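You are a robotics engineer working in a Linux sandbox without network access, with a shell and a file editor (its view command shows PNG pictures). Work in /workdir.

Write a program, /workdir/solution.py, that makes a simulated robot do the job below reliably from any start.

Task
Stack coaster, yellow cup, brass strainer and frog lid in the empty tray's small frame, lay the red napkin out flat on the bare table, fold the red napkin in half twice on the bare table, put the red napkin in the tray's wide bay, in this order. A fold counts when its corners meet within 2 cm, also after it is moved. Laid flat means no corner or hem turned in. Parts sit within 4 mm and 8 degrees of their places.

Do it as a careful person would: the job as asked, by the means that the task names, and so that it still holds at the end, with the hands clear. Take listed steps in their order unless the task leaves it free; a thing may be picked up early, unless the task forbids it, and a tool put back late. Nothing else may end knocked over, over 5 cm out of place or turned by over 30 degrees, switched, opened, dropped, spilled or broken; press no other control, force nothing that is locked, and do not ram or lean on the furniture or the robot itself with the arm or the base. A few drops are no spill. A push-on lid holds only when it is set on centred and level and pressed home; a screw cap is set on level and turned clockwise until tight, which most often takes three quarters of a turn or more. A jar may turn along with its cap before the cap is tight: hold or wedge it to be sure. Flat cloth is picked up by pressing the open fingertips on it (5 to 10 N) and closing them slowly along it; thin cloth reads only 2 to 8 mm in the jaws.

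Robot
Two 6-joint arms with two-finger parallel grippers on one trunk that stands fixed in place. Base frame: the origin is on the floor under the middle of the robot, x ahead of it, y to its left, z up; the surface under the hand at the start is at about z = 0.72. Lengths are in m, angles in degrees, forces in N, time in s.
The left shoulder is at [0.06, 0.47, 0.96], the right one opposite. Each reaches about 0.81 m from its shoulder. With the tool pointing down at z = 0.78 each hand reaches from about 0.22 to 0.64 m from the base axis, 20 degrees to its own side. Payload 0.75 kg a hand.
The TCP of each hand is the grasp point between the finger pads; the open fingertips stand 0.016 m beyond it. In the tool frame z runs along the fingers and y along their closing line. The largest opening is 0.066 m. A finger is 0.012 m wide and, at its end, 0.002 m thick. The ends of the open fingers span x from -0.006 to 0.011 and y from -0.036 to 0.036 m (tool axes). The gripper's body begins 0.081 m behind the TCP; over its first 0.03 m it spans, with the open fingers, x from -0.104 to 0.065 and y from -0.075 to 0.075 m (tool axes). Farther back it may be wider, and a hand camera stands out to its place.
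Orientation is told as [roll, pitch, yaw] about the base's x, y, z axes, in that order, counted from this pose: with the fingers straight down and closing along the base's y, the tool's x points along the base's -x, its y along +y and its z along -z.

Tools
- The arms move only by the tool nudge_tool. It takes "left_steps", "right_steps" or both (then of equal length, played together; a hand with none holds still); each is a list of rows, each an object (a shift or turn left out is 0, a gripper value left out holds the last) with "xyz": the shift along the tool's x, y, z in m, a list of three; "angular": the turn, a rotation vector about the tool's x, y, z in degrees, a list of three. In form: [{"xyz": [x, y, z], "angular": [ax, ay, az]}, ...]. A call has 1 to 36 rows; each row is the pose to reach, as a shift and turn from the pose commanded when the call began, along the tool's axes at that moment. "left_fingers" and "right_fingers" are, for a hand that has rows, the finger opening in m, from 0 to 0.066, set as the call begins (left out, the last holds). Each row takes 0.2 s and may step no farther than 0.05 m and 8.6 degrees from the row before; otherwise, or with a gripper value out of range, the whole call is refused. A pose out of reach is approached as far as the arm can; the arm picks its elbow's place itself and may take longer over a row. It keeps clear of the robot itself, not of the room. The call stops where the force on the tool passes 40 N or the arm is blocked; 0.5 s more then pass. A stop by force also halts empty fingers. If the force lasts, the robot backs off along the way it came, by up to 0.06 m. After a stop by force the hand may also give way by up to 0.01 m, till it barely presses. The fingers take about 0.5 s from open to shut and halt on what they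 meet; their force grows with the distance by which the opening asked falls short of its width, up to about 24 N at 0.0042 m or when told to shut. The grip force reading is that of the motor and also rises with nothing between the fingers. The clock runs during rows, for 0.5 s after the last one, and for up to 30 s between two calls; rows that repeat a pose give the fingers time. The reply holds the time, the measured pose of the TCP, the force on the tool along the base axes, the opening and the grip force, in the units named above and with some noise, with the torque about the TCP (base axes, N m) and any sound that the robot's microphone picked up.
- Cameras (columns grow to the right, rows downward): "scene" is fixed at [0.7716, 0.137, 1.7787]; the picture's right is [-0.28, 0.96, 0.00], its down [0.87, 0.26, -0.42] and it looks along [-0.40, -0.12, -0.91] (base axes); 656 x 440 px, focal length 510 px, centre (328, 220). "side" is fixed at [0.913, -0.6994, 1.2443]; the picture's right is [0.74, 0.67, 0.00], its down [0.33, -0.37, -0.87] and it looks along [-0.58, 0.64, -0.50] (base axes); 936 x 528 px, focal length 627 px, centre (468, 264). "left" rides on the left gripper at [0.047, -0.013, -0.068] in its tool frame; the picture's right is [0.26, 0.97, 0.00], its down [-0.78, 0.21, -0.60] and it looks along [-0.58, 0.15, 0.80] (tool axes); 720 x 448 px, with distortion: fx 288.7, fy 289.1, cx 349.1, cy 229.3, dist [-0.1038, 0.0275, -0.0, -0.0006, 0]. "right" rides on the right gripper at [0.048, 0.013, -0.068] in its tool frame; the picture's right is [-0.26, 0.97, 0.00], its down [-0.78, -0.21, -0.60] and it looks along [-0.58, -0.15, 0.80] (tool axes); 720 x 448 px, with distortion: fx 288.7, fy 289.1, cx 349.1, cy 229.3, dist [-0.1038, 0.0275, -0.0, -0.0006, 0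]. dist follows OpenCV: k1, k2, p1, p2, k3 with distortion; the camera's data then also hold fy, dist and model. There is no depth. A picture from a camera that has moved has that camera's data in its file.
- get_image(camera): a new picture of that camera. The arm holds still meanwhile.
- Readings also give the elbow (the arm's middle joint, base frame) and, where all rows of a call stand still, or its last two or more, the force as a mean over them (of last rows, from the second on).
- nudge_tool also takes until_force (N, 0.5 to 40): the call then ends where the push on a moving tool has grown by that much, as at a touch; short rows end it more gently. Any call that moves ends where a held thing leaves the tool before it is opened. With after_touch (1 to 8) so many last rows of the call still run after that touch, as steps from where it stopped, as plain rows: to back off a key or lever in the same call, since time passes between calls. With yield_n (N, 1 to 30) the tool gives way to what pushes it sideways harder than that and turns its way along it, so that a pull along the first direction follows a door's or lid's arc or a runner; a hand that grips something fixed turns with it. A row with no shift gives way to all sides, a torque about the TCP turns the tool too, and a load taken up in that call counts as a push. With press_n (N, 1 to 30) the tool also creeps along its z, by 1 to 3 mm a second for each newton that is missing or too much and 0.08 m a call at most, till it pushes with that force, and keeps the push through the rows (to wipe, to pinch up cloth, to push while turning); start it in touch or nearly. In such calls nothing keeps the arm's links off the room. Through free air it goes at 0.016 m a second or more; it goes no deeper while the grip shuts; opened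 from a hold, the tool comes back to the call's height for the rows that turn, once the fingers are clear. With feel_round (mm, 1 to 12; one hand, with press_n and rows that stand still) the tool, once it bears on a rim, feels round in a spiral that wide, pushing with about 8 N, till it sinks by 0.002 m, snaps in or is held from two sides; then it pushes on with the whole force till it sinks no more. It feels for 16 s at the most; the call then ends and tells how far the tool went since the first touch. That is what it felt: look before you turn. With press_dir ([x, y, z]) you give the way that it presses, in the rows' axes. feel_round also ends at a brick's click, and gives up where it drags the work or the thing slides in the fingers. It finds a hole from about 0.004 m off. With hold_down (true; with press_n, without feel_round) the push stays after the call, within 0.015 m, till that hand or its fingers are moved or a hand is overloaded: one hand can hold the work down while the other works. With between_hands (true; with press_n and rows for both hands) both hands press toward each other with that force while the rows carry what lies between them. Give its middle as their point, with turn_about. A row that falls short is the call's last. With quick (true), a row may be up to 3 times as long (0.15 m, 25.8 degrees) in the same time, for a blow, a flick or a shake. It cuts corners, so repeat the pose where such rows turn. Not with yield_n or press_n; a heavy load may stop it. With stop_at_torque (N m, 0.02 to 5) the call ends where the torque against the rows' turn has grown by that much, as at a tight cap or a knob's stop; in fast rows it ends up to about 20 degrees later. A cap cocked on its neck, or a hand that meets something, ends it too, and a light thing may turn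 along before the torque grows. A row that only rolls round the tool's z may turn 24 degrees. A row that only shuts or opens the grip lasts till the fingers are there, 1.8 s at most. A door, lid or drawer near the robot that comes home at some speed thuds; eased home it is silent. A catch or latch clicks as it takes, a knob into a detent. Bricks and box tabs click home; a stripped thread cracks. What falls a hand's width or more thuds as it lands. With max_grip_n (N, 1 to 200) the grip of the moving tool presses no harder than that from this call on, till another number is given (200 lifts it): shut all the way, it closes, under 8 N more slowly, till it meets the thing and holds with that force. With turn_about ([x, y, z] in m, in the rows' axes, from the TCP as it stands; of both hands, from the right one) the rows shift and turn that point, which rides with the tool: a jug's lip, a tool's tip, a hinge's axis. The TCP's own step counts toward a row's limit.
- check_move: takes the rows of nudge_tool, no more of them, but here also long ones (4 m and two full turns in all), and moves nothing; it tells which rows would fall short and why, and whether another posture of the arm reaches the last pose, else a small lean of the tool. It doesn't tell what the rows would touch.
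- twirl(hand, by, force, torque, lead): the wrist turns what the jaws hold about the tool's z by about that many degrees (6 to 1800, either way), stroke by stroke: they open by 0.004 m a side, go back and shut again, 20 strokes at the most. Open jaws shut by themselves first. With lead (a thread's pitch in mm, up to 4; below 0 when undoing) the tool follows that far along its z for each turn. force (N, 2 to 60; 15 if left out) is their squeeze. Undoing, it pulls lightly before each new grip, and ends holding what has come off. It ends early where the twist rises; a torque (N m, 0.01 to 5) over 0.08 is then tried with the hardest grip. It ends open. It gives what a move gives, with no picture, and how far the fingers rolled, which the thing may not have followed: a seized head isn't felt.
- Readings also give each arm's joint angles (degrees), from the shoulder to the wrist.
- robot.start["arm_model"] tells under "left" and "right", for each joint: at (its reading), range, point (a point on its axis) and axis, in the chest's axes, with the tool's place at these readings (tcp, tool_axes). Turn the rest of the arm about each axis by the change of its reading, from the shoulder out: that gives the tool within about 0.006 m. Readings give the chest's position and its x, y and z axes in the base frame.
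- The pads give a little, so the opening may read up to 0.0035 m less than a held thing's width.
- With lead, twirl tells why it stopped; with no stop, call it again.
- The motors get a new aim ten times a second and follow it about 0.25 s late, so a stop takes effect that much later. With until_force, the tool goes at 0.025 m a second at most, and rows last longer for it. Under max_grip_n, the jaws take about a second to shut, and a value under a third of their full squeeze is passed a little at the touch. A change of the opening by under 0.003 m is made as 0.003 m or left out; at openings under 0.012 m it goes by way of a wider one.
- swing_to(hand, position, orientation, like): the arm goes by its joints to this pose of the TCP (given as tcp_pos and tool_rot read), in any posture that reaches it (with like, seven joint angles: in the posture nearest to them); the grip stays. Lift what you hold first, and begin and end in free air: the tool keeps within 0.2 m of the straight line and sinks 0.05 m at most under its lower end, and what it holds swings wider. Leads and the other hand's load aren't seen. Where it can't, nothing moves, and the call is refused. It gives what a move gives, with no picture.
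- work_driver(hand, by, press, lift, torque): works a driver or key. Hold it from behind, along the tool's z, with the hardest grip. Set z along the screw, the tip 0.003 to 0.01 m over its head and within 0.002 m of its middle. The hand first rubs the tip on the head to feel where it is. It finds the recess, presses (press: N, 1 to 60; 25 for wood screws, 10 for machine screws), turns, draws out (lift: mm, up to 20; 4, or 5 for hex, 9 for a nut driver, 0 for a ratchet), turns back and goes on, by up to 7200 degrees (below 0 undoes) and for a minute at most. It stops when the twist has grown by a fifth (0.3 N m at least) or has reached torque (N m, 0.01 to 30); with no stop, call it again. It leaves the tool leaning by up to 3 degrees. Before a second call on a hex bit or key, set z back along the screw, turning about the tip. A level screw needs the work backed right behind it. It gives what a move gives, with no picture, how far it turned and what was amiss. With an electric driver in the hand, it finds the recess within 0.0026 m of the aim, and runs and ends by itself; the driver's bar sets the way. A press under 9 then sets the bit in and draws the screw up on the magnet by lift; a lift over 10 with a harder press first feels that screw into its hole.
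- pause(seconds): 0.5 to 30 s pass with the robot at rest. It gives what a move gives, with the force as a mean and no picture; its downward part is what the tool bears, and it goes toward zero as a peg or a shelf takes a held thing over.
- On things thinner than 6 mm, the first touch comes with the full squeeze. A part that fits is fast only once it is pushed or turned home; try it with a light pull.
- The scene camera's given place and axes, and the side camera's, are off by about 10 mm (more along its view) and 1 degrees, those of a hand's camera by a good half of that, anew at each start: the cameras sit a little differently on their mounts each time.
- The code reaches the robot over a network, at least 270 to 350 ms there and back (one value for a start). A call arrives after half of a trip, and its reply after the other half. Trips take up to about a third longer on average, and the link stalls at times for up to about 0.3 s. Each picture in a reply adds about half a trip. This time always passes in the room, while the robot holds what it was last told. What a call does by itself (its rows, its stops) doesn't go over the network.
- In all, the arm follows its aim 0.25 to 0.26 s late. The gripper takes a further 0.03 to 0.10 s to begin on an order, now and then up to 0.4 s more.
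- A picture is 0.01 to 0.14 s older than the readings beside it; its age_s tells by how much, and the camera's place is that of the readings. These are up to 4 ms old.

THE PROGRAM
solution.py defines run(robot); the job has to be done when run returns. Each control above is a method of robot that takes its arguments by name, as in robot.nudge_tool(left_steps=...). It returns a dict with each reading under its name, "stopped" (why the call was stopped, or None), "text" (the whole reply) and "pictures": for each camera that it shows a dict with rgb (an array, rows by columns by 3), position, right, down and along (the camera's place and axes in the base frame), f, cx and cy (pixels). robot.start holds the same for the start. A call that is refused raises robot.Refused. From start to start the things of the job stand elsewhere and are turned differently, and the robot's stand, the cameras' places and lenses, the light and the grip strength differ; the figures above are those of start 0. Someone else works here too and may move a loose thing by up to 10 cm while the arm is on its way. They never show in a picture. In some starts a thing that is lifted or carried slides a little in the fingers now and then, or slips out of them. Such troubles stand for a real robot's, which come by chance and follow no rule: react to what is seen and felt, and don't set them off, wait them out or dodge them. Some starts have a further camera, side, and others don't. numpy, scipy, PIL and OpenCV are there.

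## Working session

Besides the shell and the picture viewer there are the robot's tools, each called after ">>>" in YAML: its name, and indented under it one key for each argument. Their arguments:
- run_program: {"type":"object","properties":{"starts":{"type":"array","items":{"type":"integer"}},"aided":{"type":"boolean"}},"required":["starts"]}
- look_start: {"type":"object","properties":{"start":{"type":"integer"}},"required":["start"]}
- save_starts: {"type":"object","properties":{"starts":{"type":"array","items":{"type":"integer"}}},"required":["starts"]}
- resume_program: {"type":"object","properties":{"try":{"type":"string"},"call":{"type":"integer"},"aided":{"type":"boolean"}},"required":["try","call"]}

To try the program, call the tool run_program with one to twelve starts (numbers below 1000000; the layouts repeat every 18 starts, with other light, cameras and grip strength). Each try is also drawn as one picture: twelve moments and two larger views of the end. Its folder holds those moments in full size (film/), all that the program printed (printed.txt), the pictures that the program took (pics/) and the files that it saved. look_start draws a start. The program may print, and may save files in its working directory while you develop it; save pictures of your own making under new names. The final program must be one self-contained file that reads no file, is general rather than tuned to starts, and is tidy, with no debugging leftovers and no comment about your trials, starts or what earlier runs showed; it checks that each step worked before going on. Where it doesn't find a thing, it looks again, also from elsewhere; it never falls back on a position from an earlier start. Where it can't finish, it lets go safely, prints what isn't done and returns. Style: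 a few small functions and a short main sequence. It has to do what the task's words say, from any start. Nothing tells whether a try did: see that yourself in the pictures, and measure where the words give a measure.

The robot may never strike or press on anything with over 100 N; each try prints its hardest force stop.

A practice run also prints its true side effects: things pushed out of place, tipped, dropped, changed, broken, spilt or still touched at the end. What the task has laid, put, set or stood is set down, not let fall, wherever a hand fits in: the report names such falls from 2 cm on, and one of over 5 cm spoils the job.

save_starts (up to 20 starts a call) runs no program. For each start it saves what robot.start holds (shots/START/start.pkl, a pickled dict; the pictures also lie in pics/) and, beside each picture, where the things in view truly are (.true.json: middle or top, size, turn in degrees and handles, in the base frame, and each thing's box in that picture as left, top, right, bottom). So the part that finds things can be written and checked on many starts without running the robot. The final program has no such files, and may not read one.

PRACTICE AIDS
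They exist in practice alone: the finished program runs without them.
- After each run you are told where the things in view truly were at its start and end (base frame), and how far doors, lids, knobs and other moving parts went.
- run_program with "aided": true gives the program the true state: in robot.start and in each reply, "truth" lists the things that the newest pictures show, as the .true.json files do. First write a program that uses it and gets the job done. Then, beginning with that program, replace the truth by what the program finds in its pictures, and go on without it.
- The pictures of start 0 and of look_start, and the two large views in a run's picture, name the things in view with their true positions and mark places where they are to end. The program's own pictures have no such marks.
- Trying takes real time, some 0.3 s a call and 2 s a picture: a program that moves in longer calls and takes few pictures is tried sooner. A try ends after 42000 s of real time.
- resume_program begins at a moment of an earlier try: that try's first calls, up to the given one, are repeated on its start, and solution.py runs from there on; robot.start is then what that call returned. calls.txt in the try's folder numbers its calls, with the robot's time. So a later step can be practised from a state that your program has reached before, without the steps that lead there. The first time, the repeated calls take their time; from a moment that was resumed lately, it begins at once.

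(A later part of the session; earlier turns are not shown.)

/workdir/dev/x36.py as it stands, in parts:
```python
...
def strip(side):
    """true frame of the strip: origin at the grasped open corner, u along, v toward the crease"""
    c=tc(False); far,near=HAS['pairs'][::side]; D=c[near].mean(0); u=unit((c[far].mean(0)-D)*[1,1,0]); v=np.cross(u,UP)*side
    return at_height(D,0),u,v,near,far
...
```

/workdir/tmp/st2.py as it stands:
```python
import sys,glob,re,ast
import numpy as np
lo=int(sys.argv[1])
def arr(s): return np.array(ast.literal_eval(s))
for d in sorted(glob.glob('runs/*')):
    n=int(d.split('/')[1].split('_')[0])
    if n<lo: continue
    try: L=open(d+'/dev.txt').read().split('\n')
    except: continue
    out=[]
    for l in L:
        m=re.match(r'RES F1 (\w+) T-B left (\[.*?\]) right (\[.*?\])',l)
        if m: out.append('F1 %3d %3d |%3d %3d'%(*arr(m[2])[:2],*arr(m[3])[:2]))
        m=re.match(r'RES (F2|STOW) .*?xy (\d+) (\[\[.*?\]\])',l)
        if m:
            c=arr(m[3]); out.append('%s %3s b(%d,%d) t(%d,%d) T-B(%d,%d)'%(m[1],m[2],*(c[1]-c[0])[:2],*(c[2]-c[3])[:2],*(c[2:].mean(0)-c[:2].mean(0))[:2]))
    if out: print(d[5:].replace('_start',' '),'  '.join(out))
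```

>>> run_program:
  starts: [276,288,278,279,280,281,282,283,284,285,286,287]
  aided: true

```text
start 276: the program ran to its end; ended at 709 s after 376 calls; force stops 1, the hardest at 50 N; side effects: none; picture: runs/224_start276/film.png
truly, at the start (base frame, m): wooden coaster middle [0.521, 0.301, 0.728], turned -104.0 degrees; yellow guest cup middle [0.517, 0.064, 0.745], turned 151.0 degrees; brass strainer middle [0.365, 0.107, 0.736], turned -150.0 degrees; frog lid middle [0.296, 0.016, 0.737], turned 139.0 degrees; red napkin middle [0.418, -0.284, 0.738], its own corners [[0.331, -0.224, 0.749], [0.35, -0.361, 0.748], [0.507, -0.345, 0.725], [0.477, -0.197, 0.73]], 31% lying open; bare table top [0.443, 0.04, 0.72], turned -90.0 degrees; tray's wide bay top [0.335, 0.364, 0.726], turned -90.0 degrees; bamboo dish middle [0.421, -0.285, 0.731], turned -80.0 degrees; guest tray middle [0.335, 0.32, 0.728], turned -90.0 degrees; spare wooden slat middle [0.642, 0.385, 0.886], turned -90.0 degrees; white tea cup middle [0.652, 0.458, 0.872], turned 145.0 degrees; box lid middle [0.57, -0.53, 0.806], turned -85.0 degrees; white-rimmed tasting cup middle [0.745, 0.153, 0.754], turned -160.0 degrees
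truly, at the end (base frame, m): wooden coaster middle [0.335, 0.222, 0.734], turned -90.0 degrees; yellow guest cup middle [0.334, 0.221, 0.765], turned 121.0 degrees; brass strainer middle [0.333, 0.22, 0.784], turned -142.0 degrees; frog lid middle [0.333, 0.219, 0.811], turned -174.0 degrees; red napkin middle [0.347, 0.367, 0.731], its own corners [[0.424, 0.428, 0.737], [0.423, 0.423, 0.727], [0.406, 0.348, 0.741], [0.404, 0.356, 0.751]], 26% lying open; bare table top [0.443, 0.04, 0.72], turned -90.0 degrees; tray's wide bay top [0.335, 0.359, 0.726], turned -90.0 degrees; guest tray middle [0.335, 0.315, 0.728], turned -90.0 degrees; bamboo dish middle [0.421, -0.285, 0.731], turned -80.0 degrees
truly, parts that move: tea scale tare button slides from 0 (shut) to 2 (open) mm: -0 at the start, -0 to -0 on the way, -0 at the end

start 288: the program ran to its end; ended at 669 s after 367 calls; force stops 1, the hardest at 44 N; side effects: none; picture: runs/224_start288/film.png
truly, at the start (base frame, m): wooden coaster middle [0.597, 0.286, 0.728], turned 164.0 degrees; yellow guest cup middle [0.587, 0.156, 0.745], turned 103.0 degrees; brass strainer middle [0.428, 0.124, 0.736], turned 94.0 degrees; frog lid middle [0.366, 0.035, 0.737], turned -45.0 degrees; red napkin middle [0.399, -0.296, 0.738], its own corners [[0.318, -0.228, 0.749], [0.323, -0.365, 0.748], [0.481, -0.365, 0.725], [0.466, -0.215, 0.73]], 31% lying open; bare table top [0.493, 0.04, 0.72], turned -90.0 degrees; tray's wide bay top [0.385, 0.364, 0.726], turned -90.0 degrees; bamboo dish middle [0.401, -0.297, 0.731], turned -86.0 degrees; guest tray middle [0.385, 0.32, 0.728], turned -90.0 degrees
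truly, at the end (base frame, m): wooden coaster middle [0.385, 0.226, 0.734], turned -90.0 degrees; yellow guest cup middle [0.385, 0.225, 0.765], turned 68.0 degrees; brass strainer middle [0.385, 0.224, 0.784], turned 127.0 degrees; frog lid middle [0.385, 0.225, 0.811], turned 28.0 degrees; red napkin middle [0.394, 0.364, 0.732], its own corners [[0.46, 0.435, 0.729], [0.458, 0.426, 0.727], [0.45, 0.431, 0.734], [0.454, 0.438, 0.729]], 26% lying open; bare table top [0.493, 0.04, 0.72], turned -90.0 degrees; tray's wide bay top [0.385, 0.364, 0.726], turned -90.0 degrees; guest tray middle [0.385, 0.32, 0.728], turned -90.0 degrees; bamboo dish middle [0.402, -0.297, 0.731], turned -86.0 degrees
truly, parts that move: tea scale tare button slides from 0 (shut) to 2 (open) mm: -0 at the start, -0 to -0 on the way, -0 at the end

start 278: the program ran to its end; ended at 698 s after 357 calls; force stops 0; side effects: none; picture: runs/224_start278/film.png
truly, at the start (base frame, m): wooden coaster middle [0.657, 0.248, 0.728], turned 128.0 degrees; yellow guest cup middle [0.572, 0.064, 0.745], turned -68.0 degrees; brass strainer middle [0.431, 0.086, 0.736], turned 15.0 degrees; frog lid middle [0.372, -0.037, 0.737], turned 28.0 degrees; red napkin middle [0.461, -0.353, 0.738], its own corners [[0.388, -0.277, 0.749], [0.378, -0.414, 0.748], [0.536, -0.43, 0.725], [0.537, -0.28, 0.73]], 31% lying open; bare table top [0.493, 0.04, 0.72], turned -90.0 degrees; tray's wide bay top [0.385, 0.364, 0.726], turned -90.0 degrees; guest tray middle [0.385, 0.32, 0.728], turned -90.0 degrees; bamboo dish middle [0.464, -0.354, 0.731], turned -92.0 degrees; spare wooden slat middle [0.691, 0.385, 0.886], turned -90.0 degrees; white tea cup middle [0.702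, 0.458, 0.872], turned 145.0 degrees
truly, at the end (base frame, m): wooden coaster middle [0.384, 0.227, 0.734], turned -90.0 degrees; yellow guest cup middle [0.384, 0.227, 0.765], turned -107.0 degrees; brass strainer middle [0.384, 0.227, 0.784], turned 25.0 degrees; frog lid middle [0.384, 0.226, 0.811], turned 65.0 degrees; red napkin middle [0.388, 0.365, 0.732], its own corners [[0.469, 0.417, 0.73], [0.459, 0.425, 0.729], [0.454, 0.424, 0.732], [0.453, 0.428, 0.728]], 26% lying open; bare table top [0.493, 0.04, 0.72], turned -90.0 degrees; tray's wide bay top [0.385, 0.364, 0.726], turned -90.0 degrees; guest tray middle [0.385, 0.32, 0.728], turned -90.0 degrees; bamboo dish middle [0.464, -0.354, 0.731], turned -92.0 degrees
truly, parts that move: tea scale tare button slides from 0 (shut) to 2 (open) mm: -0 at the start, -0 to -0 on the way, -0 at the end

start 279: the program ran to its end; ended at 836 s after 462 calls; force stops 0; side effects: none; picture: runs/224_start279/film.png
truly, at the start (base frame, m): wooden coaster middle [0.688, 0.188, 0.728], turned -2.0 degrees; yellow guest cup middle [0.61, -0.067, 0.745], turned -25.0 degrees; brass strainer middle [0.486, -0.085, 0.736], turned -78.0 degrees; frog lid middle [0.357, -0.051, 0.737], turned 148.0 degrees; red napkin middle [0.455, -0.385, 0.738], its own corners [[0.391, -0.301, 0.749], [0.366, -0.436, 0.748], [0.521, -0.471, 0.725], [0.539, -0.322, 0.73]], 32% lying open; bare table top [0.493, -0.06, 0.72], turned -90.0 degrees; tray's wide bay top [0.385, 0.264, 0.726], turned -90.0 degrees; bamboo dish middle [0.458, -0.387, 0.731], turned -98.0 degrees; guest tray middle [0.385, 0.22, 0.728], turned -90.0 degrees; box lid middle [0.62, -0.63, 0.806], turned -85.0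 degrees
truly, at the end (base frame, m): wooden coaster middle [0.385, 0.126, 0.734], turned 89.0 degrees; yellow guest cup middle [0.384, 0.125, 0.765], turned 11.0 degrees; brass strainer middle [0.386, 0.125, 0.784], turned -29.0 degrees; frog lid middle [0.387, 0.124, 0.811], turned 133.0 degrees; red napkin middle [0.364, -0.072, 0.723], its own corners [[0.442, 0.071, 0.726], [0.435, 0.059, 0.721], [0.418, -0.215, 0.721], [0.424, -0.204, 0.723]], 50% lying open; bare table top [0.493, -0.06, 0.72], turned -90.0 degrees; tray's wide bay top [0.385, 0.264, 0.726], turned -90.0 degrees; guest tray middle [0.385, 0.22, 0.728], turned -90.0 degrees; bamboo dish middle [0.458, -0.387, 0.731], turned -98.0 degrees
truly, parts that move: tea scale tare button slides from 0 (shut) to 2 (open) mm: -0 at the start, -0 to -0 on the way, -0 at the end

start 280: the program ran to its end; ended at 687 s after 379 calls; force stops 0; side effects: none; picture: runs/224_start280/film.png
truly, at the start (base frame, m): wooden coaster middle [0.609, 0.159, 0.728], turned -112.0 degrees; yellow guest cup middle [0.548, 0.054, 0.745], turned -56.0 degrees; brass strainer middle [0.45, -0.07, 0.736], turned -137.0 degrees; frog lid middle [0.358, -0.062, 0.737], turned 112.0 degrees; red napkin middle [0.438, -0.402, 0.738], its own corners [[0.39, -0.308, 0.749], [0.342, -0.437, 0.748], [0.489, -0.497, 0.725], [0.532, -0.353, 0.73]], 31% lying open; bare table top [0.493, -0.06, 0.72], turned -90.0 degrees; tray's wide bay top [0.385, 0.264, 0.726], turned -90.0 degrees; bamboo dish middle [0.441, -0.404, 0.731], turned -108.0 degrees; guest tray middle [0.385, 0.22, 0.728], turned -90.0 degrees; spare wooden slat middle [0.691, 0.285, 0.886], turned -90.0 degrees; box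 lid middle [0.62, -0.63, 0.806], turned -85.0 degrees
truly, at the end (base frame, m): wooden coaster middle [0.386, 0.121, 0.734], turned -90.0 degrees; yellow guest cup middle [0.387, 0.12, 0.765], turned -91.0 degrees; brass strainer middle [0.386, 0.12, 0.784], turned -170.0 degrees; frog lid middle [0.385, 0.121, 0.811], turned 124.0 degrees; red napkin middle [0.354, -0.078, 0.723], its own corners [[0.425, 0.066, 0.731], [0.42, 0.058, 0.725], [0.408, -0.22, 0.721], [0.417, -0.21, 0.728]], 50% lying open; bare table top [0.493, -0.06, 0.72], turned -90.0 degrees; tray's wide bay top [0.385, 0.26, 0.726], turned -90.0 degrees; guest tray middle [0.385, 0.216, 0.728], turned -90.0 degrees; bamboo dish middle [0.441, -0.404, 0.731], turned -108.0 degrees

start 281: the program ran to its end; ended at 631 s after 343 calls; force stops 0; side effects: none; picture: runs/224_start281/film.png
truly, at the start (base frame, m): wooden coaster middle [0.56, 0.356, 0.728], turned -164.0 degrees; yellow guest cup middle [0.623, 0.19, 0.745], turned 65.0 degrees; brass strainer middle [0.452, 0.204, 0.736], turned 111.0 degrees; frog lid middle [0.376, 0.208, 0.737], turned -87.0 degrees; red napkin middle [0.473, -0.171, 0.738], its own corners [[0.427, -0.076, 0.749], [0.376, -0.204, 0.748], [0.52, -0.268, 0.725], [0.568, -0.125, 0.73]], 31% lying open; bare table top [0.493, 0.14, 0.72], turned -90.0 degrees; tray's wide bay top [0.385, 0.464, 0.726], turned -90.0 degrees; guest tray middle [0.385, 0.42, 0.728], turned -90.0 degrees; bamboo dish middle [0.475, -0.173, 0.731], turned -110.0 degrees; spare wooden slat middle [0.692, 0.485, 0.886], turned -90.0 degrees
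truly, at the end (base frame, m): wooden coaster middle [0.385, 0.326, 0.734], turned -90.0 degrees; yellow guest cup middle [0.385, 0.325, 0.765], turned 26.0 degrees; brass strainer middle [0.386, 0.325, 0.784], turned 121.0 degrees; frog lid middle [0.385, 0.324, 0.811], turned -51.0 degrees; red napkin middle [0.391, 0.468, 0.73], its own corners [[0.464, 0.535, 0.729], [0.464, 0.525, 0.728], [0.459, 0.523, 0.733], [0.463, 0.531, 0.73]], 26% lying open; bare table top [0.493, 0.14, 0.72], turned -90.0 degrees; tray's wide bay top [0.385, 0.464, 0.726], turned -90.0 degrees; guest tray middle [0.385, 0.42, 0.728], turned -90.0 degrees; bamboo dish middle [0.475, -0.173, 0.731], turned -110.0 degrees
truly, parts that move: tea scale tare button slides from 0 (shut) to 2 (open) mm: -0 at the start, -0 to -0 on the way, -0 at the end

start 282: the program ran to its end; ended at 783 s after 431 calls; force stops 0; side effects: none; picture: runs/224_start282/film.png
truly, at the start (base frame, m): wooden coaster middle [0.642, 0.348, 0.728], turned 148.0 degrees; yellow guest cup middle [0.649, 0.216, 0.745], turned 34.0 degrees; brass strainer middle [0.412, 0.226, 0.736], turned 47.0 degrees; frog lid middle [0.557, 0.168, 0.737], turned 86.0 degrees; red napkin middle [0.606, -0.19, 0.738], its own corners [[0.508, -0.15, 0.749], [0.556, -0.28, 0.748], [0.706, -0.231, 0.725], [0.646, -0.093, 0.73]], 32% lying open; bare table top [0.593, 0.14, 0.72], turned -90.0 degrees; tray's wide bay top [0.485, 0.464, 0.726], turned -90.0 degrees; guest tray middle [0.485, 0.42, 0.728], turned -90.0 degrees
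truly, at the end (base frame, m): wooden coaster middle [0.484, 0.326, 0.734], turned -90.0 degrees; yellow guest cup middle [0.483, 0.325, 0.765], turned 67.0 degrees; brass strainer middle [0.483, 0.326, 0.784], turned 72.0 degrees; frog lid middle [0.484, 0.326, 0.811], turned 118.0 degrees; red napkin middle [0.448, 0.031, 0.724], its own corners [[0.534, 0.082, 0.721], [0.528, 0.08, 0.721], [0.525, 0.074, 0.723], [0.511, 0.083, 0.725]], 26% lying open; bare table top [0.593, 0.14, 0.72], turned -90.0 degrees; tray's wide bay top [0.485, 0.464, 0.726], turned -90.0 degrees
truly, parts that move: tea scale tare button slides from 0 (shut) to 2 (open) mm: -0 at the start, -0 to -0 on the way, -0 at the end

start 283: the program ran to its end; ended at 721 s after 392 calls; force stops 0; side effects: none; picture: runs/224_start283/film.png
truly, at the start (base frame, m): wooden coaster middle [0.427, 0.164, 0.728], turned 154.0 degrees; yellow guest cup middle [0.625, 0.213, 0.745], turned 80.0 degrees; brass strainer middle [0.518, 0.205, 0.736], turned 169.0 degrees; frog lid middle [0.614, 0.353, 0.737], turned -107.0 degrees; red napkin middle [0.493, -0.187, 0.738], its own corners [[0.414, -0.117, 0.749], [0.416, -0.255, 0.748], [0.574, -0.259, 0.725], [0.563, -0.109, 0.73]], 31% lying open; bare table top [0.493, 0.14, 0.72], turned -90.0 degrees; tray's wide bay top [0.385, 0.464, 0.726], turned -90.0 degrees; guest tray middle [0.385, 0.42, 0.728], turned -90.0 degrees; bamboo dish middle [0.496, -0.188, 0.731], turned -87.0 degrees; spare wooden slat middle [0.692, 0.485, 0.886], turned -90.0 degrees
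truly, at the end (base frame, m): wooden coaster middle [0.385, 0.322, 0.734], turned -90.0 degrees; yellow guest cup middle [0.385, 0.321, 0.765], turned 118.0 degrees; brass strainer middle [0.386, 0.321, 0.784], turned 169.0 degrees; frog lid middle [0.386, 0.321, 0.811], turned -71.0 degrees; red napkin middle [0.393, 0.474, 0.73], its own corners [[0.474, 0.533, 0.732], [0.474, 0.521, 0.73], [0.468, 0.52, 0.736], [0.469, 0.526, 0.736]], 27% lying open; bare table top [0.493, 0.14, 0.72], turned -90.0 degrees; tray's wide bay top [0.386, 0.46, 0.726], turned -90.0 degrees; guest tray middle [0.386, 0.416, 0.728], turned -90.0 degrees; bamboo dish middle [0.496, -0.188, 0.731], turned -87.0 degrees
truly, parts that move: tea scale tare button slides from 0 (shut) to 2 (open) mm: -0 at the start, -0 to -0 on the way, -0 at the end

start 284: the program ran to its end; ended at 646 s after 330 calls; force stops 0; side effects: none; picture: runs/224_start284/film.png
truly, at the start (base frame, m): wooden coaster middle [0.545, 0.385, 0.728], turned -138.0 degrees; yellow guest cup middle [0.568, 0.152, 0.745], turned 175.0 degrees; brass strainer middle [0.452, 0.167, 0.736], turned -127.0 degrees; frog lid middle [0.362, 0.115, 0.737], turned -78.0 degrees; red napkin middle [0.384, -0.202, 0.738], its own corners [[0.315, -0.122, 0.749], [0.299, -0.259, 0.748], [0.456, -0.283, 0.725], [0.464, -0.133, 0.73]], 31% lying open; bare table top [0.493, 0.14, 0.72], turned -90.0 degrees; tray's wide bay top [0.385, 0.464, 0.726], turned -90.0 degrees; spare wooden slat middle [0.691, 0.485, 0.886], turned -90.0 degrees; guest tray middle [0.385, 0.42, 0.728], turned -90.0 degrees; bamboo dish middle [0.387, -0.203, 0.731], turned -94.0 degrees; white tea cup middle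 [0.702, 0.558, 0.872], turned 145.0 degrees; purple-banded tea cup middle [0.665, 0.635, 0.876], turned 171.0 degrees; two-frog rock figurine middle [0.781, 0.523, 0.823], turned -90.0 degrees; wide white-rimmed tea cup middle [0.76, 0.582, 0.838], turned -176.0 degrees; frog tomato figurine middle [0.775, 0.596, 0.873], turned -143.0 degrees; rose-glazed tea cup middle [0.73, 0.636, 0.837], turned -135.0 degrees
truly, at the end (base frame, m): wooden coaster middle [0.385, 0.326, 0.734], turned -90.0 degrees; yellow guest cup middle [0.385, 0.325, 0.765], turned 154.0 degrees; brass strainer middle [0.385, 0.326, 0.784], turned -113.0 degrees; frog lid middle [0.385, 0.327, 0.811], turned -30.0 degrees; red napkin middle [0.388, 0.466, 0.731], its own corners [[0.437, 0.556, 0.743], [0.445, 0.546, 0.729], [0.455, 0.527, 0.732], [0.434, 0.53, 0.73]], 28% lying open; bare table top [0.493, 0.14, 0.72], turned -90.0 degrees; tray's wide bay top [0.385, 0.464, 0.726], turned -90.0 degrees; bamboo dish middle [0.387, -0.203, 0.731], turned -94.0 degrees; guest tray middle [0.385, 0.42, 0.728], turned -90.0 degrees
truly, parts that move: tea scale tare button slides from 0 (shut) to 2 (open) mm: -0 at the start, -0 to -0 on the way, -0 at the end

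start 285: the program ran to its end; ended at 747 s after 401 calls; force stops 0; side effects: none; picture: runs/224_start285/film.png
truly, at the start (base frame, m): wooden coaster middle [0.642, 0.342, 0.728], turned 5.0 degrees; yellow guest cup middle [0.613, 0.081, 0.745], turned -7.0 degrees; brass strainer middle [0.472, 0.174, 0.736], turned 147.0 degrees; frog lid middle [0.515, 0.046, 0.737], turned 133.0 degrees; red napkin middle [0.484, -0.222, 0.738], its own corners [[0.42, -0.137, 0.749], [0.394, -0.273, 0.748], [0.549, -0.308, 0.725], [0.568, -0.159, 0.73]], 31% lying open; bare table top [0.543, 0.09, 0.72], turned -90.0 degrees; tray's wide bay top [0.435, 0.414, 0.726], turned -90.0 degrees; bamboo dish middle [0.486, -0.223, 0.731], turned -99.0 degrees; guest tray middle [0.435, 0.37, 0.728], turned -90.0 degrees; spare wooden slat middle [0.742, 0.435, 0.886], turned -90.0 degrees
truly, at the end (base frame, m): wooden coaster middle [0.435, 0.277, 0.734], turned 90.0 degrees; yellow guest cup middle [0.436, 0.276, 0.765], turned 45.0 degrees; brass strainer middle [0.435, 0.277, 0.784], turned -179.0 degrees; frog lid middle [0.434, 0.277, 0.811], turned -174.0 degrees; red napkin middle [0.439, 0.39, 0.739], its own corners [[0.492, 0.267, 0.731], [0.478, 0.276, 0.776], [0.499, 0.5, 0.734], [0.503, 0.503, 0.737]], 37% lying open; bare table top [0.543, 0.09, 0.72], turned -90.0 degrees; tray's wide bay top [0.435, 0.414, 0.726], turned -90.0 degrees; guest tray middle [0.435, 0.37, 0.728], turned -90.0 degrees; bamboo dish middle [0.486, -0.223, 0.731], turned -99.0 degrees
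truly, parts that move: tea scale tare button slides from 0 (shut) to 2 (open) mm: -0 at the start, -0 to -0 on the way, -0 at the end

start 286: the program ran to its end; ended at 675 s after 363 calls; force stops 0; side effects: none; picture: runs/224_start286/film.png
truly, at the start (base frame, m): wooden coaster middle [0.504, 0.226, 0.728], turned 80.0 degrees; yellow guest cup middle [0.518, -0.031, 0.745], turned -127.0 degrees; brass strainer middle [0.461, 0.059, 0.736], turned -8.0 degrees; frog lid middle [0.292, 0.017, 0.737], turned 68.0 degrees; red napkin middle [0.444, -0.344, 0.738], its own corners [[0.369, -0.27, 0.749], [0.364, -0.408, 0.748], [0.522, -0.419, 0.725], [0.518, -0.268, 0.73]], 31% lying open; bare table top [0.443, -0.01, 0.72], turned -90.0 degrees; tray's wide bay top [0.335, 0.314, 0.726], turned -90.0 degrees; guest tray middle [0.335, 0.27, 0.728], turned -90.0 degrees; bamboo dish middle [0.447, -0.345, 0.731], turned -90.0 degrees; spare wooden slat middle [0.641, 0.335, 0.886], turned -90.0 degrees
truly, at the end (base frame, m): wooden coaster middle [0.336, 0.175, 0.734], turned 90.0 degrees; yellow guest cup middle [0.337, 0.174, 0.765], turned -176.0 degrees; brass strainer middle [0.336, 0.174, 0.784], turned -8.0 degrees; frog lid middle [0.335, 0.174, 0.811], turned 179.0 degrees; red napkin middle [0.351, 0.32, 0.73], its own corners [[0.414, 0.401, 0.729], [0.418, 0.385, 0.727], [0.408, 0.383, 0.736], [0.413, 0.388, 0.729]], 27% lying open; bare table top [0.443, -0.01, 0.72], turned -90.0 degrees; tray's wide bay top [0.335, 0.313, 0.726], turned -90.0 degrees; guest tray middle [0.335, 0.269, 0.728], turned -90.0 degrees; bamboo dish middle [0.447, -0.345, 0.731], turned -90.0 degrees
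truly, parts that move: tea scale tare button slides from 0 (shut) to 2 (open) mm: -0 at the start, -0 to -0 on the way, -0 at the end

start 287: the program ran to its end; ended at 628 s after 351 calls; force stops 0; side effects: none; picture: runs/224_start287/film.png
truly, at the start (base frame, m): wooden coaster middle [0.534, 0.303, 0.728], turned 107.0 degrees; yellow guest cup middle [0.534, 0.176, 0.745], turned 163.0 degrees; brass strainer middle [0.458, 0.067, 0.736], turned 55.0 degrees; frog lid middle [0.287, 0.162, 0.737], turned -83.0 degrees; red napkin middle [0.323, -0.311, 0.738], its own corners [[0.264, -0.223, 0.749], [0.231, -0.357, 0.748], [0.383, -0.4, 0.725], [0.41, -0.252, 0.73]], 31% lying open; bare table top [0.443, 0.09, 0.72], turned -90.0 degrees; tray's wide bay top [0.335, 0.414, 0.726], turned -90.0 degrees; bamboo dish middle [0.326, -0.312, 0.731], turned -102.0 degrees; guest tray middle [0.335, 0.37, 0.728], turned -90.0 degrees; spare wooden slat middle [0.641, 0.435, 0.886], turned -90.0 degrees; box lid middle [0.57, -0.48, 0.806], turned -85.0 degrees; tea serving jug middle [0.763, -0.219, 0.764], turned -130.0 degrees; gift box middle [0.57, -0.48, 0.768], turned -85.0 degrees; black tasting cup middle [0.774, -0.08, 0.756], turned 125.0 degrees; moss-glazed tasting cup middle [0.749, 0.019, 0.754], turned 150.0 degrees
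truly, at the end (base frame, m): wooden coaster middle [0.335, 0.275, 0.734], turned 90.0 degrees; yellow guest cup middle [0.335, 0.275, 0.765], turned 160.0 degrees; brass strainer middle [0.334, 0.274, 0.784], turned 66.0 degrees; frog lid middle [0.335, 0.273, 0.811], turned -4.0 degrees; red napkin middle [0.342, 0.424, 0.731], its own corners [[0.415, 0.484, 0.729], [0.415, 0.473, 0.727], [0.423, 0.448, 0.727], [0.424, 0.46, 0.727]], 29% lying open; bare table top [0.443, 0.09, 0.72], turned -90.0 degrees; tray's wide bay top [0.335, 0.414, 0.726], turned -90.0 degrees; bamboo dish middle [0.326, -0.312, 0.731], turned -102.0 degrees; guest tray middle [0.335, 0.37, 0.728], turned -90.0 degrees
truly, parts that move: tea scale tare button slides from 0 (shut) to 2 (open) mm: -0 at the start, -0 to -0 on the way, -0 at the end
```

```bash
cd /workdir; python3 tmp/st2.py 224; cat > tmp/st8.py <<'E'
import re,glob,sys
rows=[]
for d in sorted(glob.glob('runs/2*')):
    n=int(d[5:8])
    if n<int(sys.argv[1]): continue
    L=[l[3:].strip().replace(', ',',') for l in open(d+'/dev.txt') if l.startswith('RES')]
    P=eval(L[0][2:]); v=' '.join(f'{k[:2]}{k[-1]}{str(x).lstrip("0")}' for k,x in P.items() if k not in('lay','pics'))
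    side=0;row=None
    for l in L:
        w=l.split()
        if w[0]=='end': side=w[1]; row=[side,v,d[14:]]; rows.append(row)
        if row is None: continue
        if w[0]=='crease': cr=eval(w[1])
        if w[0]=='pinched': t=eval(w[4]); row+=[f'w{float(w[1])*1e4:.0f}',str([t[0]-cr[0],t[1]-cr[1],t[2]]).replace(' ',''),'mv'+str([m[1] for m in eval(w[6])]).replace(' ','')]
        if w[0]=='taken': row+=[w[1][0],'%.0f/%.0f'%tuple(x*1e4 for x in eval(w[2])),w[3]]
        if w[0] in('STRAIN','Trouble'): row+=[l[:50]]
last=None
for r in sorted(rows,key=lambda r:r[:3]):
    if r[:2]!=last: print('--',*r[:2]); last=r[:2]
    print(*r[2:])
E
python3 tmp/st8.py 224
```

```text
224 276 F1   5  11 |  9  17  F2  72 b(4,9) t(-6,6) T-B(6,-64)  STOW  82 b(1,5) t(-2,8) T-B(-18,-73)
224 278 F1   9   6 |  8  15  F2  19 b(10,4) t(-8,3) T-B(-6,12)  STOW  19 b(10,-8) t(-1,4) T-B(-10,5)
224 279 F1   7  12 |  6  11  F2 287 b(7,12) t(6,11) T-B(-17,-274)
224 280 F1   5   8 | 10  10  F2 286 b(5,9) t(9,10) T-B(-11,-277)
224 281 F1   3   9 |  9   8  F2  14 b(5,8) t(-4,8) T-B(-1,6)  STOW  13 b(0,10) t(5,8) T-B(-3,-3)
224 282 F1   5   5 |  5   8  F2  15 b(5,3) t(-8,4) T-B(-8,-3)  STOW  23 b(6,2) t(-14,9) T-B(-13,-2)
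224 283 F1   7  11 |  4  11  F2  13 b(7,8) t(-9,7) T-B(5,1)  STOW  14 b(0,12) t(1,6) T-B(-5,-4)
224 284 F1  13  14 | -5  14  F2  38 b(13,8) t(-25,0) T-B(5,-32)  STOW  34 b(-8,10) t(-21,3) T-B(3,-22)
224 285 F1   2   9 |  9  12  F2  11 b(3,6) t(-8,8) T-B(-2,2)  STOW 236 b(14,-10) t(4,2) T-B(16,230)
224 286 F1   4  14 |  8  16  F2  15 b(3,15) t(4,2) T-B(-3,2)  STOW  18 b(-4,16) t(5,5) T-B(-5,-7)
224 287 F1   6  13 | -6  24  F2  17 b(5,10) t(-7,10) T-B(11,-3)  STOW  36 b(0,11) t(1,12) T-B(8,-24)
224 288 F1  10   9 |  6  12  F2  15 b(10,8) t(-4,1) T-B(-6,10)  STOW  12 b(2,10) t(4,8) T-B(-8,4)
-- -1 bi2.037
285 w16 [38,-9,5] mv[0,-1,-3,8] T 18/16 [[-30,38,-20],[-34,36,-27],[-39,14,-25],[-30,1,-39]] Trouble the napkin has come unfolded
286 w24 [38,-9,4] mv[5,7,7,7] T 24/24 [[-40,10,-27],[-41,6,-42],[-38,5,-37],[-35,-6,-35]]
288 w27 [37,-9,5] mv[2,2,-1,2] T 26/27 [[-29,5,-21],[-32,3,-34],[-22,4,-44],[-28,-6,-37]]
-- -1 ede.018 fow.9
276 w17 [43,-20,10] mv[-8,-8,-5,-4] T 31/17 [[-37,11,-22],[-42,4,-32],[-24,-23,32],[-24,-14,42]]
283 w0 [41,-8,5] mv[-7,-6,-7,3] F 655/0 [[4,5,85],[-2,11,78],[0,10,75],[1,7,75]]
283 w23 [41,-20,8] mv[-15,-15,-16,-16] T 23/23 [[-35,16,-21],[-42,10,-33],[-39,0,-32],[-37,-4,-30]]
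287 w18 [35,-22,10] mv[-7,-8,-8,-7] T 28/18 [[-32,10,-19],[-35,9,-28],[-44,21,-2],[-42,24,14]]
-- -1 ww.026 ede.008 fow.9 bi2.037 slt.016
278 w25 [36,-14,6] mv[0,0,0,1] T 28/25 [[-29,3,-12],[-33,4,-17],[-23,1,-32],[-28,-5,-29]]
282 w0 [36,-16,5] mv[-8,-9,0,-6] F 659/0 [[-6,11,77],[-11,14,75],[11,9,74],[-3,5,78]]
282 w0 [33,-15,8] mv[-5,-6,-3,-3] F 657/0 [[-4,12,77],[-10,15,76],[13,9,75],[-3,5,79]]
282 w0 [38,-16,8] mv[-4,-5,-4,-1] F 659/0 [[-1,12,75],[-7,14,73],[16,9,72],[1,6,76]] Trouble cannot pick up the folded napkin
-- -1 ww.03 ede.009 fow.6 slt.016
281 w25 [41,-13,8] mv[1,0,-1,0] T 25/25 [[-35,1,-18],[-39,0,-27],[-38,0,-29],[-34,-2,-23]]
284 w35 [35,-12,8] mv[2,3,10,15] T 29/23 [[-19,5,-37],[-14,1,-56],[-8,0,-29],[-31,2,-29]]
-- 1 bi2.037
285 w21 [24,-11,6] mv[1,-1] T 21/18 [[-19,6,-30],[-22,3,-30]]
286 w14 [16,-7,15] mv[2,2] T 14/17 [[-30,7,-20],[-23,-1,-34]]
288 w18 [17,-7,8] mv[5,3] T 18/19 [[-26,6,-32],[-28,-4,-33]]
-- 1 ede.018 fow.9
276 w17 [18,-20,12] mv[-2,-5] T 14/17 [[-36,7,-4],[-38,-11,-14]]
283 w14 [23,-20,10] mv[-11,-13] T 14/20 [[-25,-2,-14],[-30,-8,-18]]
287 w18 [16,-22,10] mv[-8,-7] T 18/18 [[-31,8,-17],[-36,2,-22]]
-- 1 ww.026 ede.008 fow.9 bi2.037 slt.016
278 w15 [15,-15,6] mv[-2,-4] T 15/19 [[-15,6,-38],[-19,-3,-42]]
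279 w0 [12,-10,55] mv[0,0] F 0/661 [[-12,-5,83],[-7,-16,79]]
279 w0 [15,-13,54] mv[0,0] F 0/661 [[-11,-3,83],[-5,-14,80]]
279 w0 [12,-11,56] mv[0,0] F 0/661 [[-11,-4,84],[-6,-15,80]] Trouble F2
282 w21 [16,-19,7] mv[-7,-9] T 21/21 [[-18,6,-23],[-21,6,-27]]
-- 1 ww.03 ede.009 fow.6 slt.016
280 w0 [18,-13,31] mv[0,0] F 0/658 [[2,-7,78],[12,-19,78]]
280 w0 [17,-10,29] mv[2,0] F 0/658 [[3,-10,75],[11,-21,76]]
280 w0 [18,-13,23] mv[-1,0] F 0/661 [[-7,-3,81],[1,-15,82]] Trouble F2
281 w19 [17,-16,10] mv[-3,-6] T 19/21 [[-24,6,-20],[-25,5,-19]]
284 w23 [22,-10,13] mv[7,5] T 23/20 [[-7,3,-1],[-22,-14,-17]]
```

```bash
cd /workdir; python3 tmp/crop.py '224_285 224_286 224_287' 'sight:4:left:0 taken:1:right:0 taken:0:left:0' 3 '(0,0,720,448)'; cp tmp/v.png tmp/v1.png; python3 tmp/crop.py '224_276 224_281 224_278' 'sight:4:left:0 taken:1:right:0 taken:0:left:0' 3 '(0,0,720,448)'; python3 -c "
import cv2,numpy as np
cv2.imwrite('tmp/v.png',np.vstack([cv2.imread('tmp/v1.png'),cv2.imread('tmp/v.png')]))"; for r in 224_start279 224_start280; do grep -A22 'RES end' runs/$r/dev.txt | head -24 | grep -v 'pic' | cut -c1-170 | sed 's/, /,/g'; grep 'RES  down' runs/$r/dev.txt; done
```

```text
RES end 1 [417,-215] 86 [[270,-4,1],[283,-10,6],[7,-13,3],[-4,-8,1]]
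   ease 0.0 ['hd-4 t30>86']
#375 t=692.6 rt=962 19 {'max_grip_n': 200,'right_fingers': 0.066} r:[0.4146,-0.2465,0.8139][29.4,-1.0,-3.7] F[0.9,0.4,3.6] w0.0661  
   miss r [-5.4  2.  -4.4]
   ease 0.0 ['hd-94 t35>-94']
#376 t=698.9 rt=966 27 {'max_grip_n': 200,'left_fingers': 0.026} l:[0.306,-0.126,0.7915][-3.5,-32.2,-92.6] F[-0.3,-0.6,2.7] w0.0257  
   miss l [-0.5  2.5 -6.3]
RES  crease [-37,119]
   ease 0.3 ['hd-92 t54>-87']
#378 t=701.7 rt=969 7 {} l:[0.3079,-0.2054,0.7707][10.0,-52.8,-101.5] F[-1.8,5.1,3.6] w0.0257  
   miss l [ 1.2 -1.4  1.4]
#379 t=703.2 rt=970 3 {} l:[0.3088,-0.2072,0.767][6.6,-49.8,-99.9] F[-6.8,12.6,5.3] w0.0257  
   miss l [ 1.4 -4.9 19.6]
#380 t=704.3 rt=970 1 {} l:[0.3072,-0.1998,0.7579][4.9,-47.5,-98.9] F[8.8,-16.0,-8.6] w0.0257  
   miss l [-0.5  2.7 -9.8]
#381 t=706.4 rt=972 6 {} l:[0.3131,-0.213,0.7821][9.2,-50.9,-103.0] F[-4.8,9.1,3.7] w0.0257  
   miss l [  5.5 -10.8  47.6]
#382 t=707.8 rt=973 3 {'press_n': 5,'press_dir': [0.790648514975893,-0.1382997360780444,0.5964462329205865],'left_fingers': 0.026} l:[0.3135,-0.2144,0.7821][10.1,-
#383 t=709.3 rt=974 3 {'press_n': 5,'press_dir': [0.7987337302085804,-0.14661479293197646,0.5835482248440141],'left_fingers': 0.02033333333333333} l:[0.309,-0.213,0
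#384 t=710.6 rt=975 3 {'press_n': 5,'press_dir': [0.8012991192869822,-0.1321557375813755,0.5834848605167314],'left_fingers': 0.014666666666666665} l:[0.3082,-0.2131,
#385 t=711.9 rt=975 3 {'press_n': 5,'press_dir': [0.8023808717997524,-0.1368005697314093,0.5809221468398593],'left_fingers': 0.009} l:[0.3093,-0.2121,0.7713][10.1,
#386 t=712.9 rt=976 1 {} l:[0.3092,-0.2101,0.7685][9.3,-51.1,-102.8] F[2.1,-5.0,-3.7] w0.0094  
--
RES  down [ 0.317 -0.078] [[7, 12], [5, 11]] [251] ['hd-90 t36>8', 'hd-269 t15>64'] [0.0018, 0.0016]
RES end 1 [420,-205] 89 [[269,1,5],[277,-4,11],[1,-2,8],[-9,8,1]]
   ease 0.0 ['hd-1 t30>89']
#301 t=557.1 rt=825 19 {'max_grip_n': 200,'right_fingers': 0.066} r:[0.418,-0.2442,0.8147][28.9,0.0,3.1] F[1.7,1.0,3.2] w0.0658  
   miss r [-1.9 -0.4 -3.4]
   ease 0.0 ['hd-91 t35>-91']
#302 t=563.4 rt=830 27 {'max_grip_n': 200,'left_fingers': 0.03} l:[0.2982,-0.1371,0.7999][-9.4,-34.9,-81.9] F[1.0,-1.8,3.2] w0.0299  
   miss l [-2.3  0.6 -7. ]
RES  crease [-39,127]
   ease 0.1 ['hd-90 t52>-85']
#304 t=565.8 rt=832 5 {} l:[0.3118,-0.202,0.7779][-1.1,-52.8,-86.6] F[-5.3,10.3,5.5] w0.0299  
   miss l [-1.4  0.4 -1.6]
#305 t=567.2 rt=833 2 {} l:[0.3149,-0.2035,0.7619][-2.1,-51.6,-86.2] F[-7.0,11.9,5.9] w0.0299  
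   miss l [ 2.  -0.9  0.1]
#306 t=569.0 rt=835 4 {} l:[0.3143,-0.2078,0.765][-1.4,-52.6,-86.8] F[-1.8,3.6,3.3] w0.0299  
   miss l [ 1.3 -5.4 15.4]
#307 t=570.5 rt=836 3 {'press_n': 5,'press_dir': [0.7738599183505394,-0.11376841615448835,0.6230550330863205],'left_fingers': 0.03} l:[0.3142,-0.2082,0.7606][-1.3,
#308 t=572.1 rt=839 3 {'press_n': 5,'press_dir': [0.7814357612298394,-0.11715424644835393,0.6128890875258426],'left_fingers': 0.023} l:[0.313,-0.2082,0.7583][-1.3,
#309 t=573.4 rt=841 3 {'press_n': 5,'press_dir': [0.7852785508699472,-0.1180718992050346,0.6077800787782631],'left_fingers': 0.016} l:[0.3134,-0.2056,0.754][-0.5,-
#310 t=574.7 rt=844 3 {'press_n': 5,'press_dir': [0.7769977889786424,-0.12588007952267508,0.6167889764738554],'left_fingers': 0.009} l:[0.315,-0.2061,0.7546][0.9,-
#311 t=575.7 rt=847 1 {} l:[0.3147,-0.205,0.7531][0.7,-52.5,-88.8] F[3.5,-8.8,-6.7] w0.0081  
   miss l [-0.1  1.  -3.4]
#312 t=576.8 rt=850 1 {} l:[0.3149,-0.2049,0.7526][1.0,-52.8,-89.1] F[8.0,-13.1,-9.6] w0.0081  
--
RES  down [ 0.305 -0.07 ] [[4, 8], [10, 9]] [248] ['hd-94 t31>19', 'hd-270 t15>66'] [0.0017, 0.0017]
```

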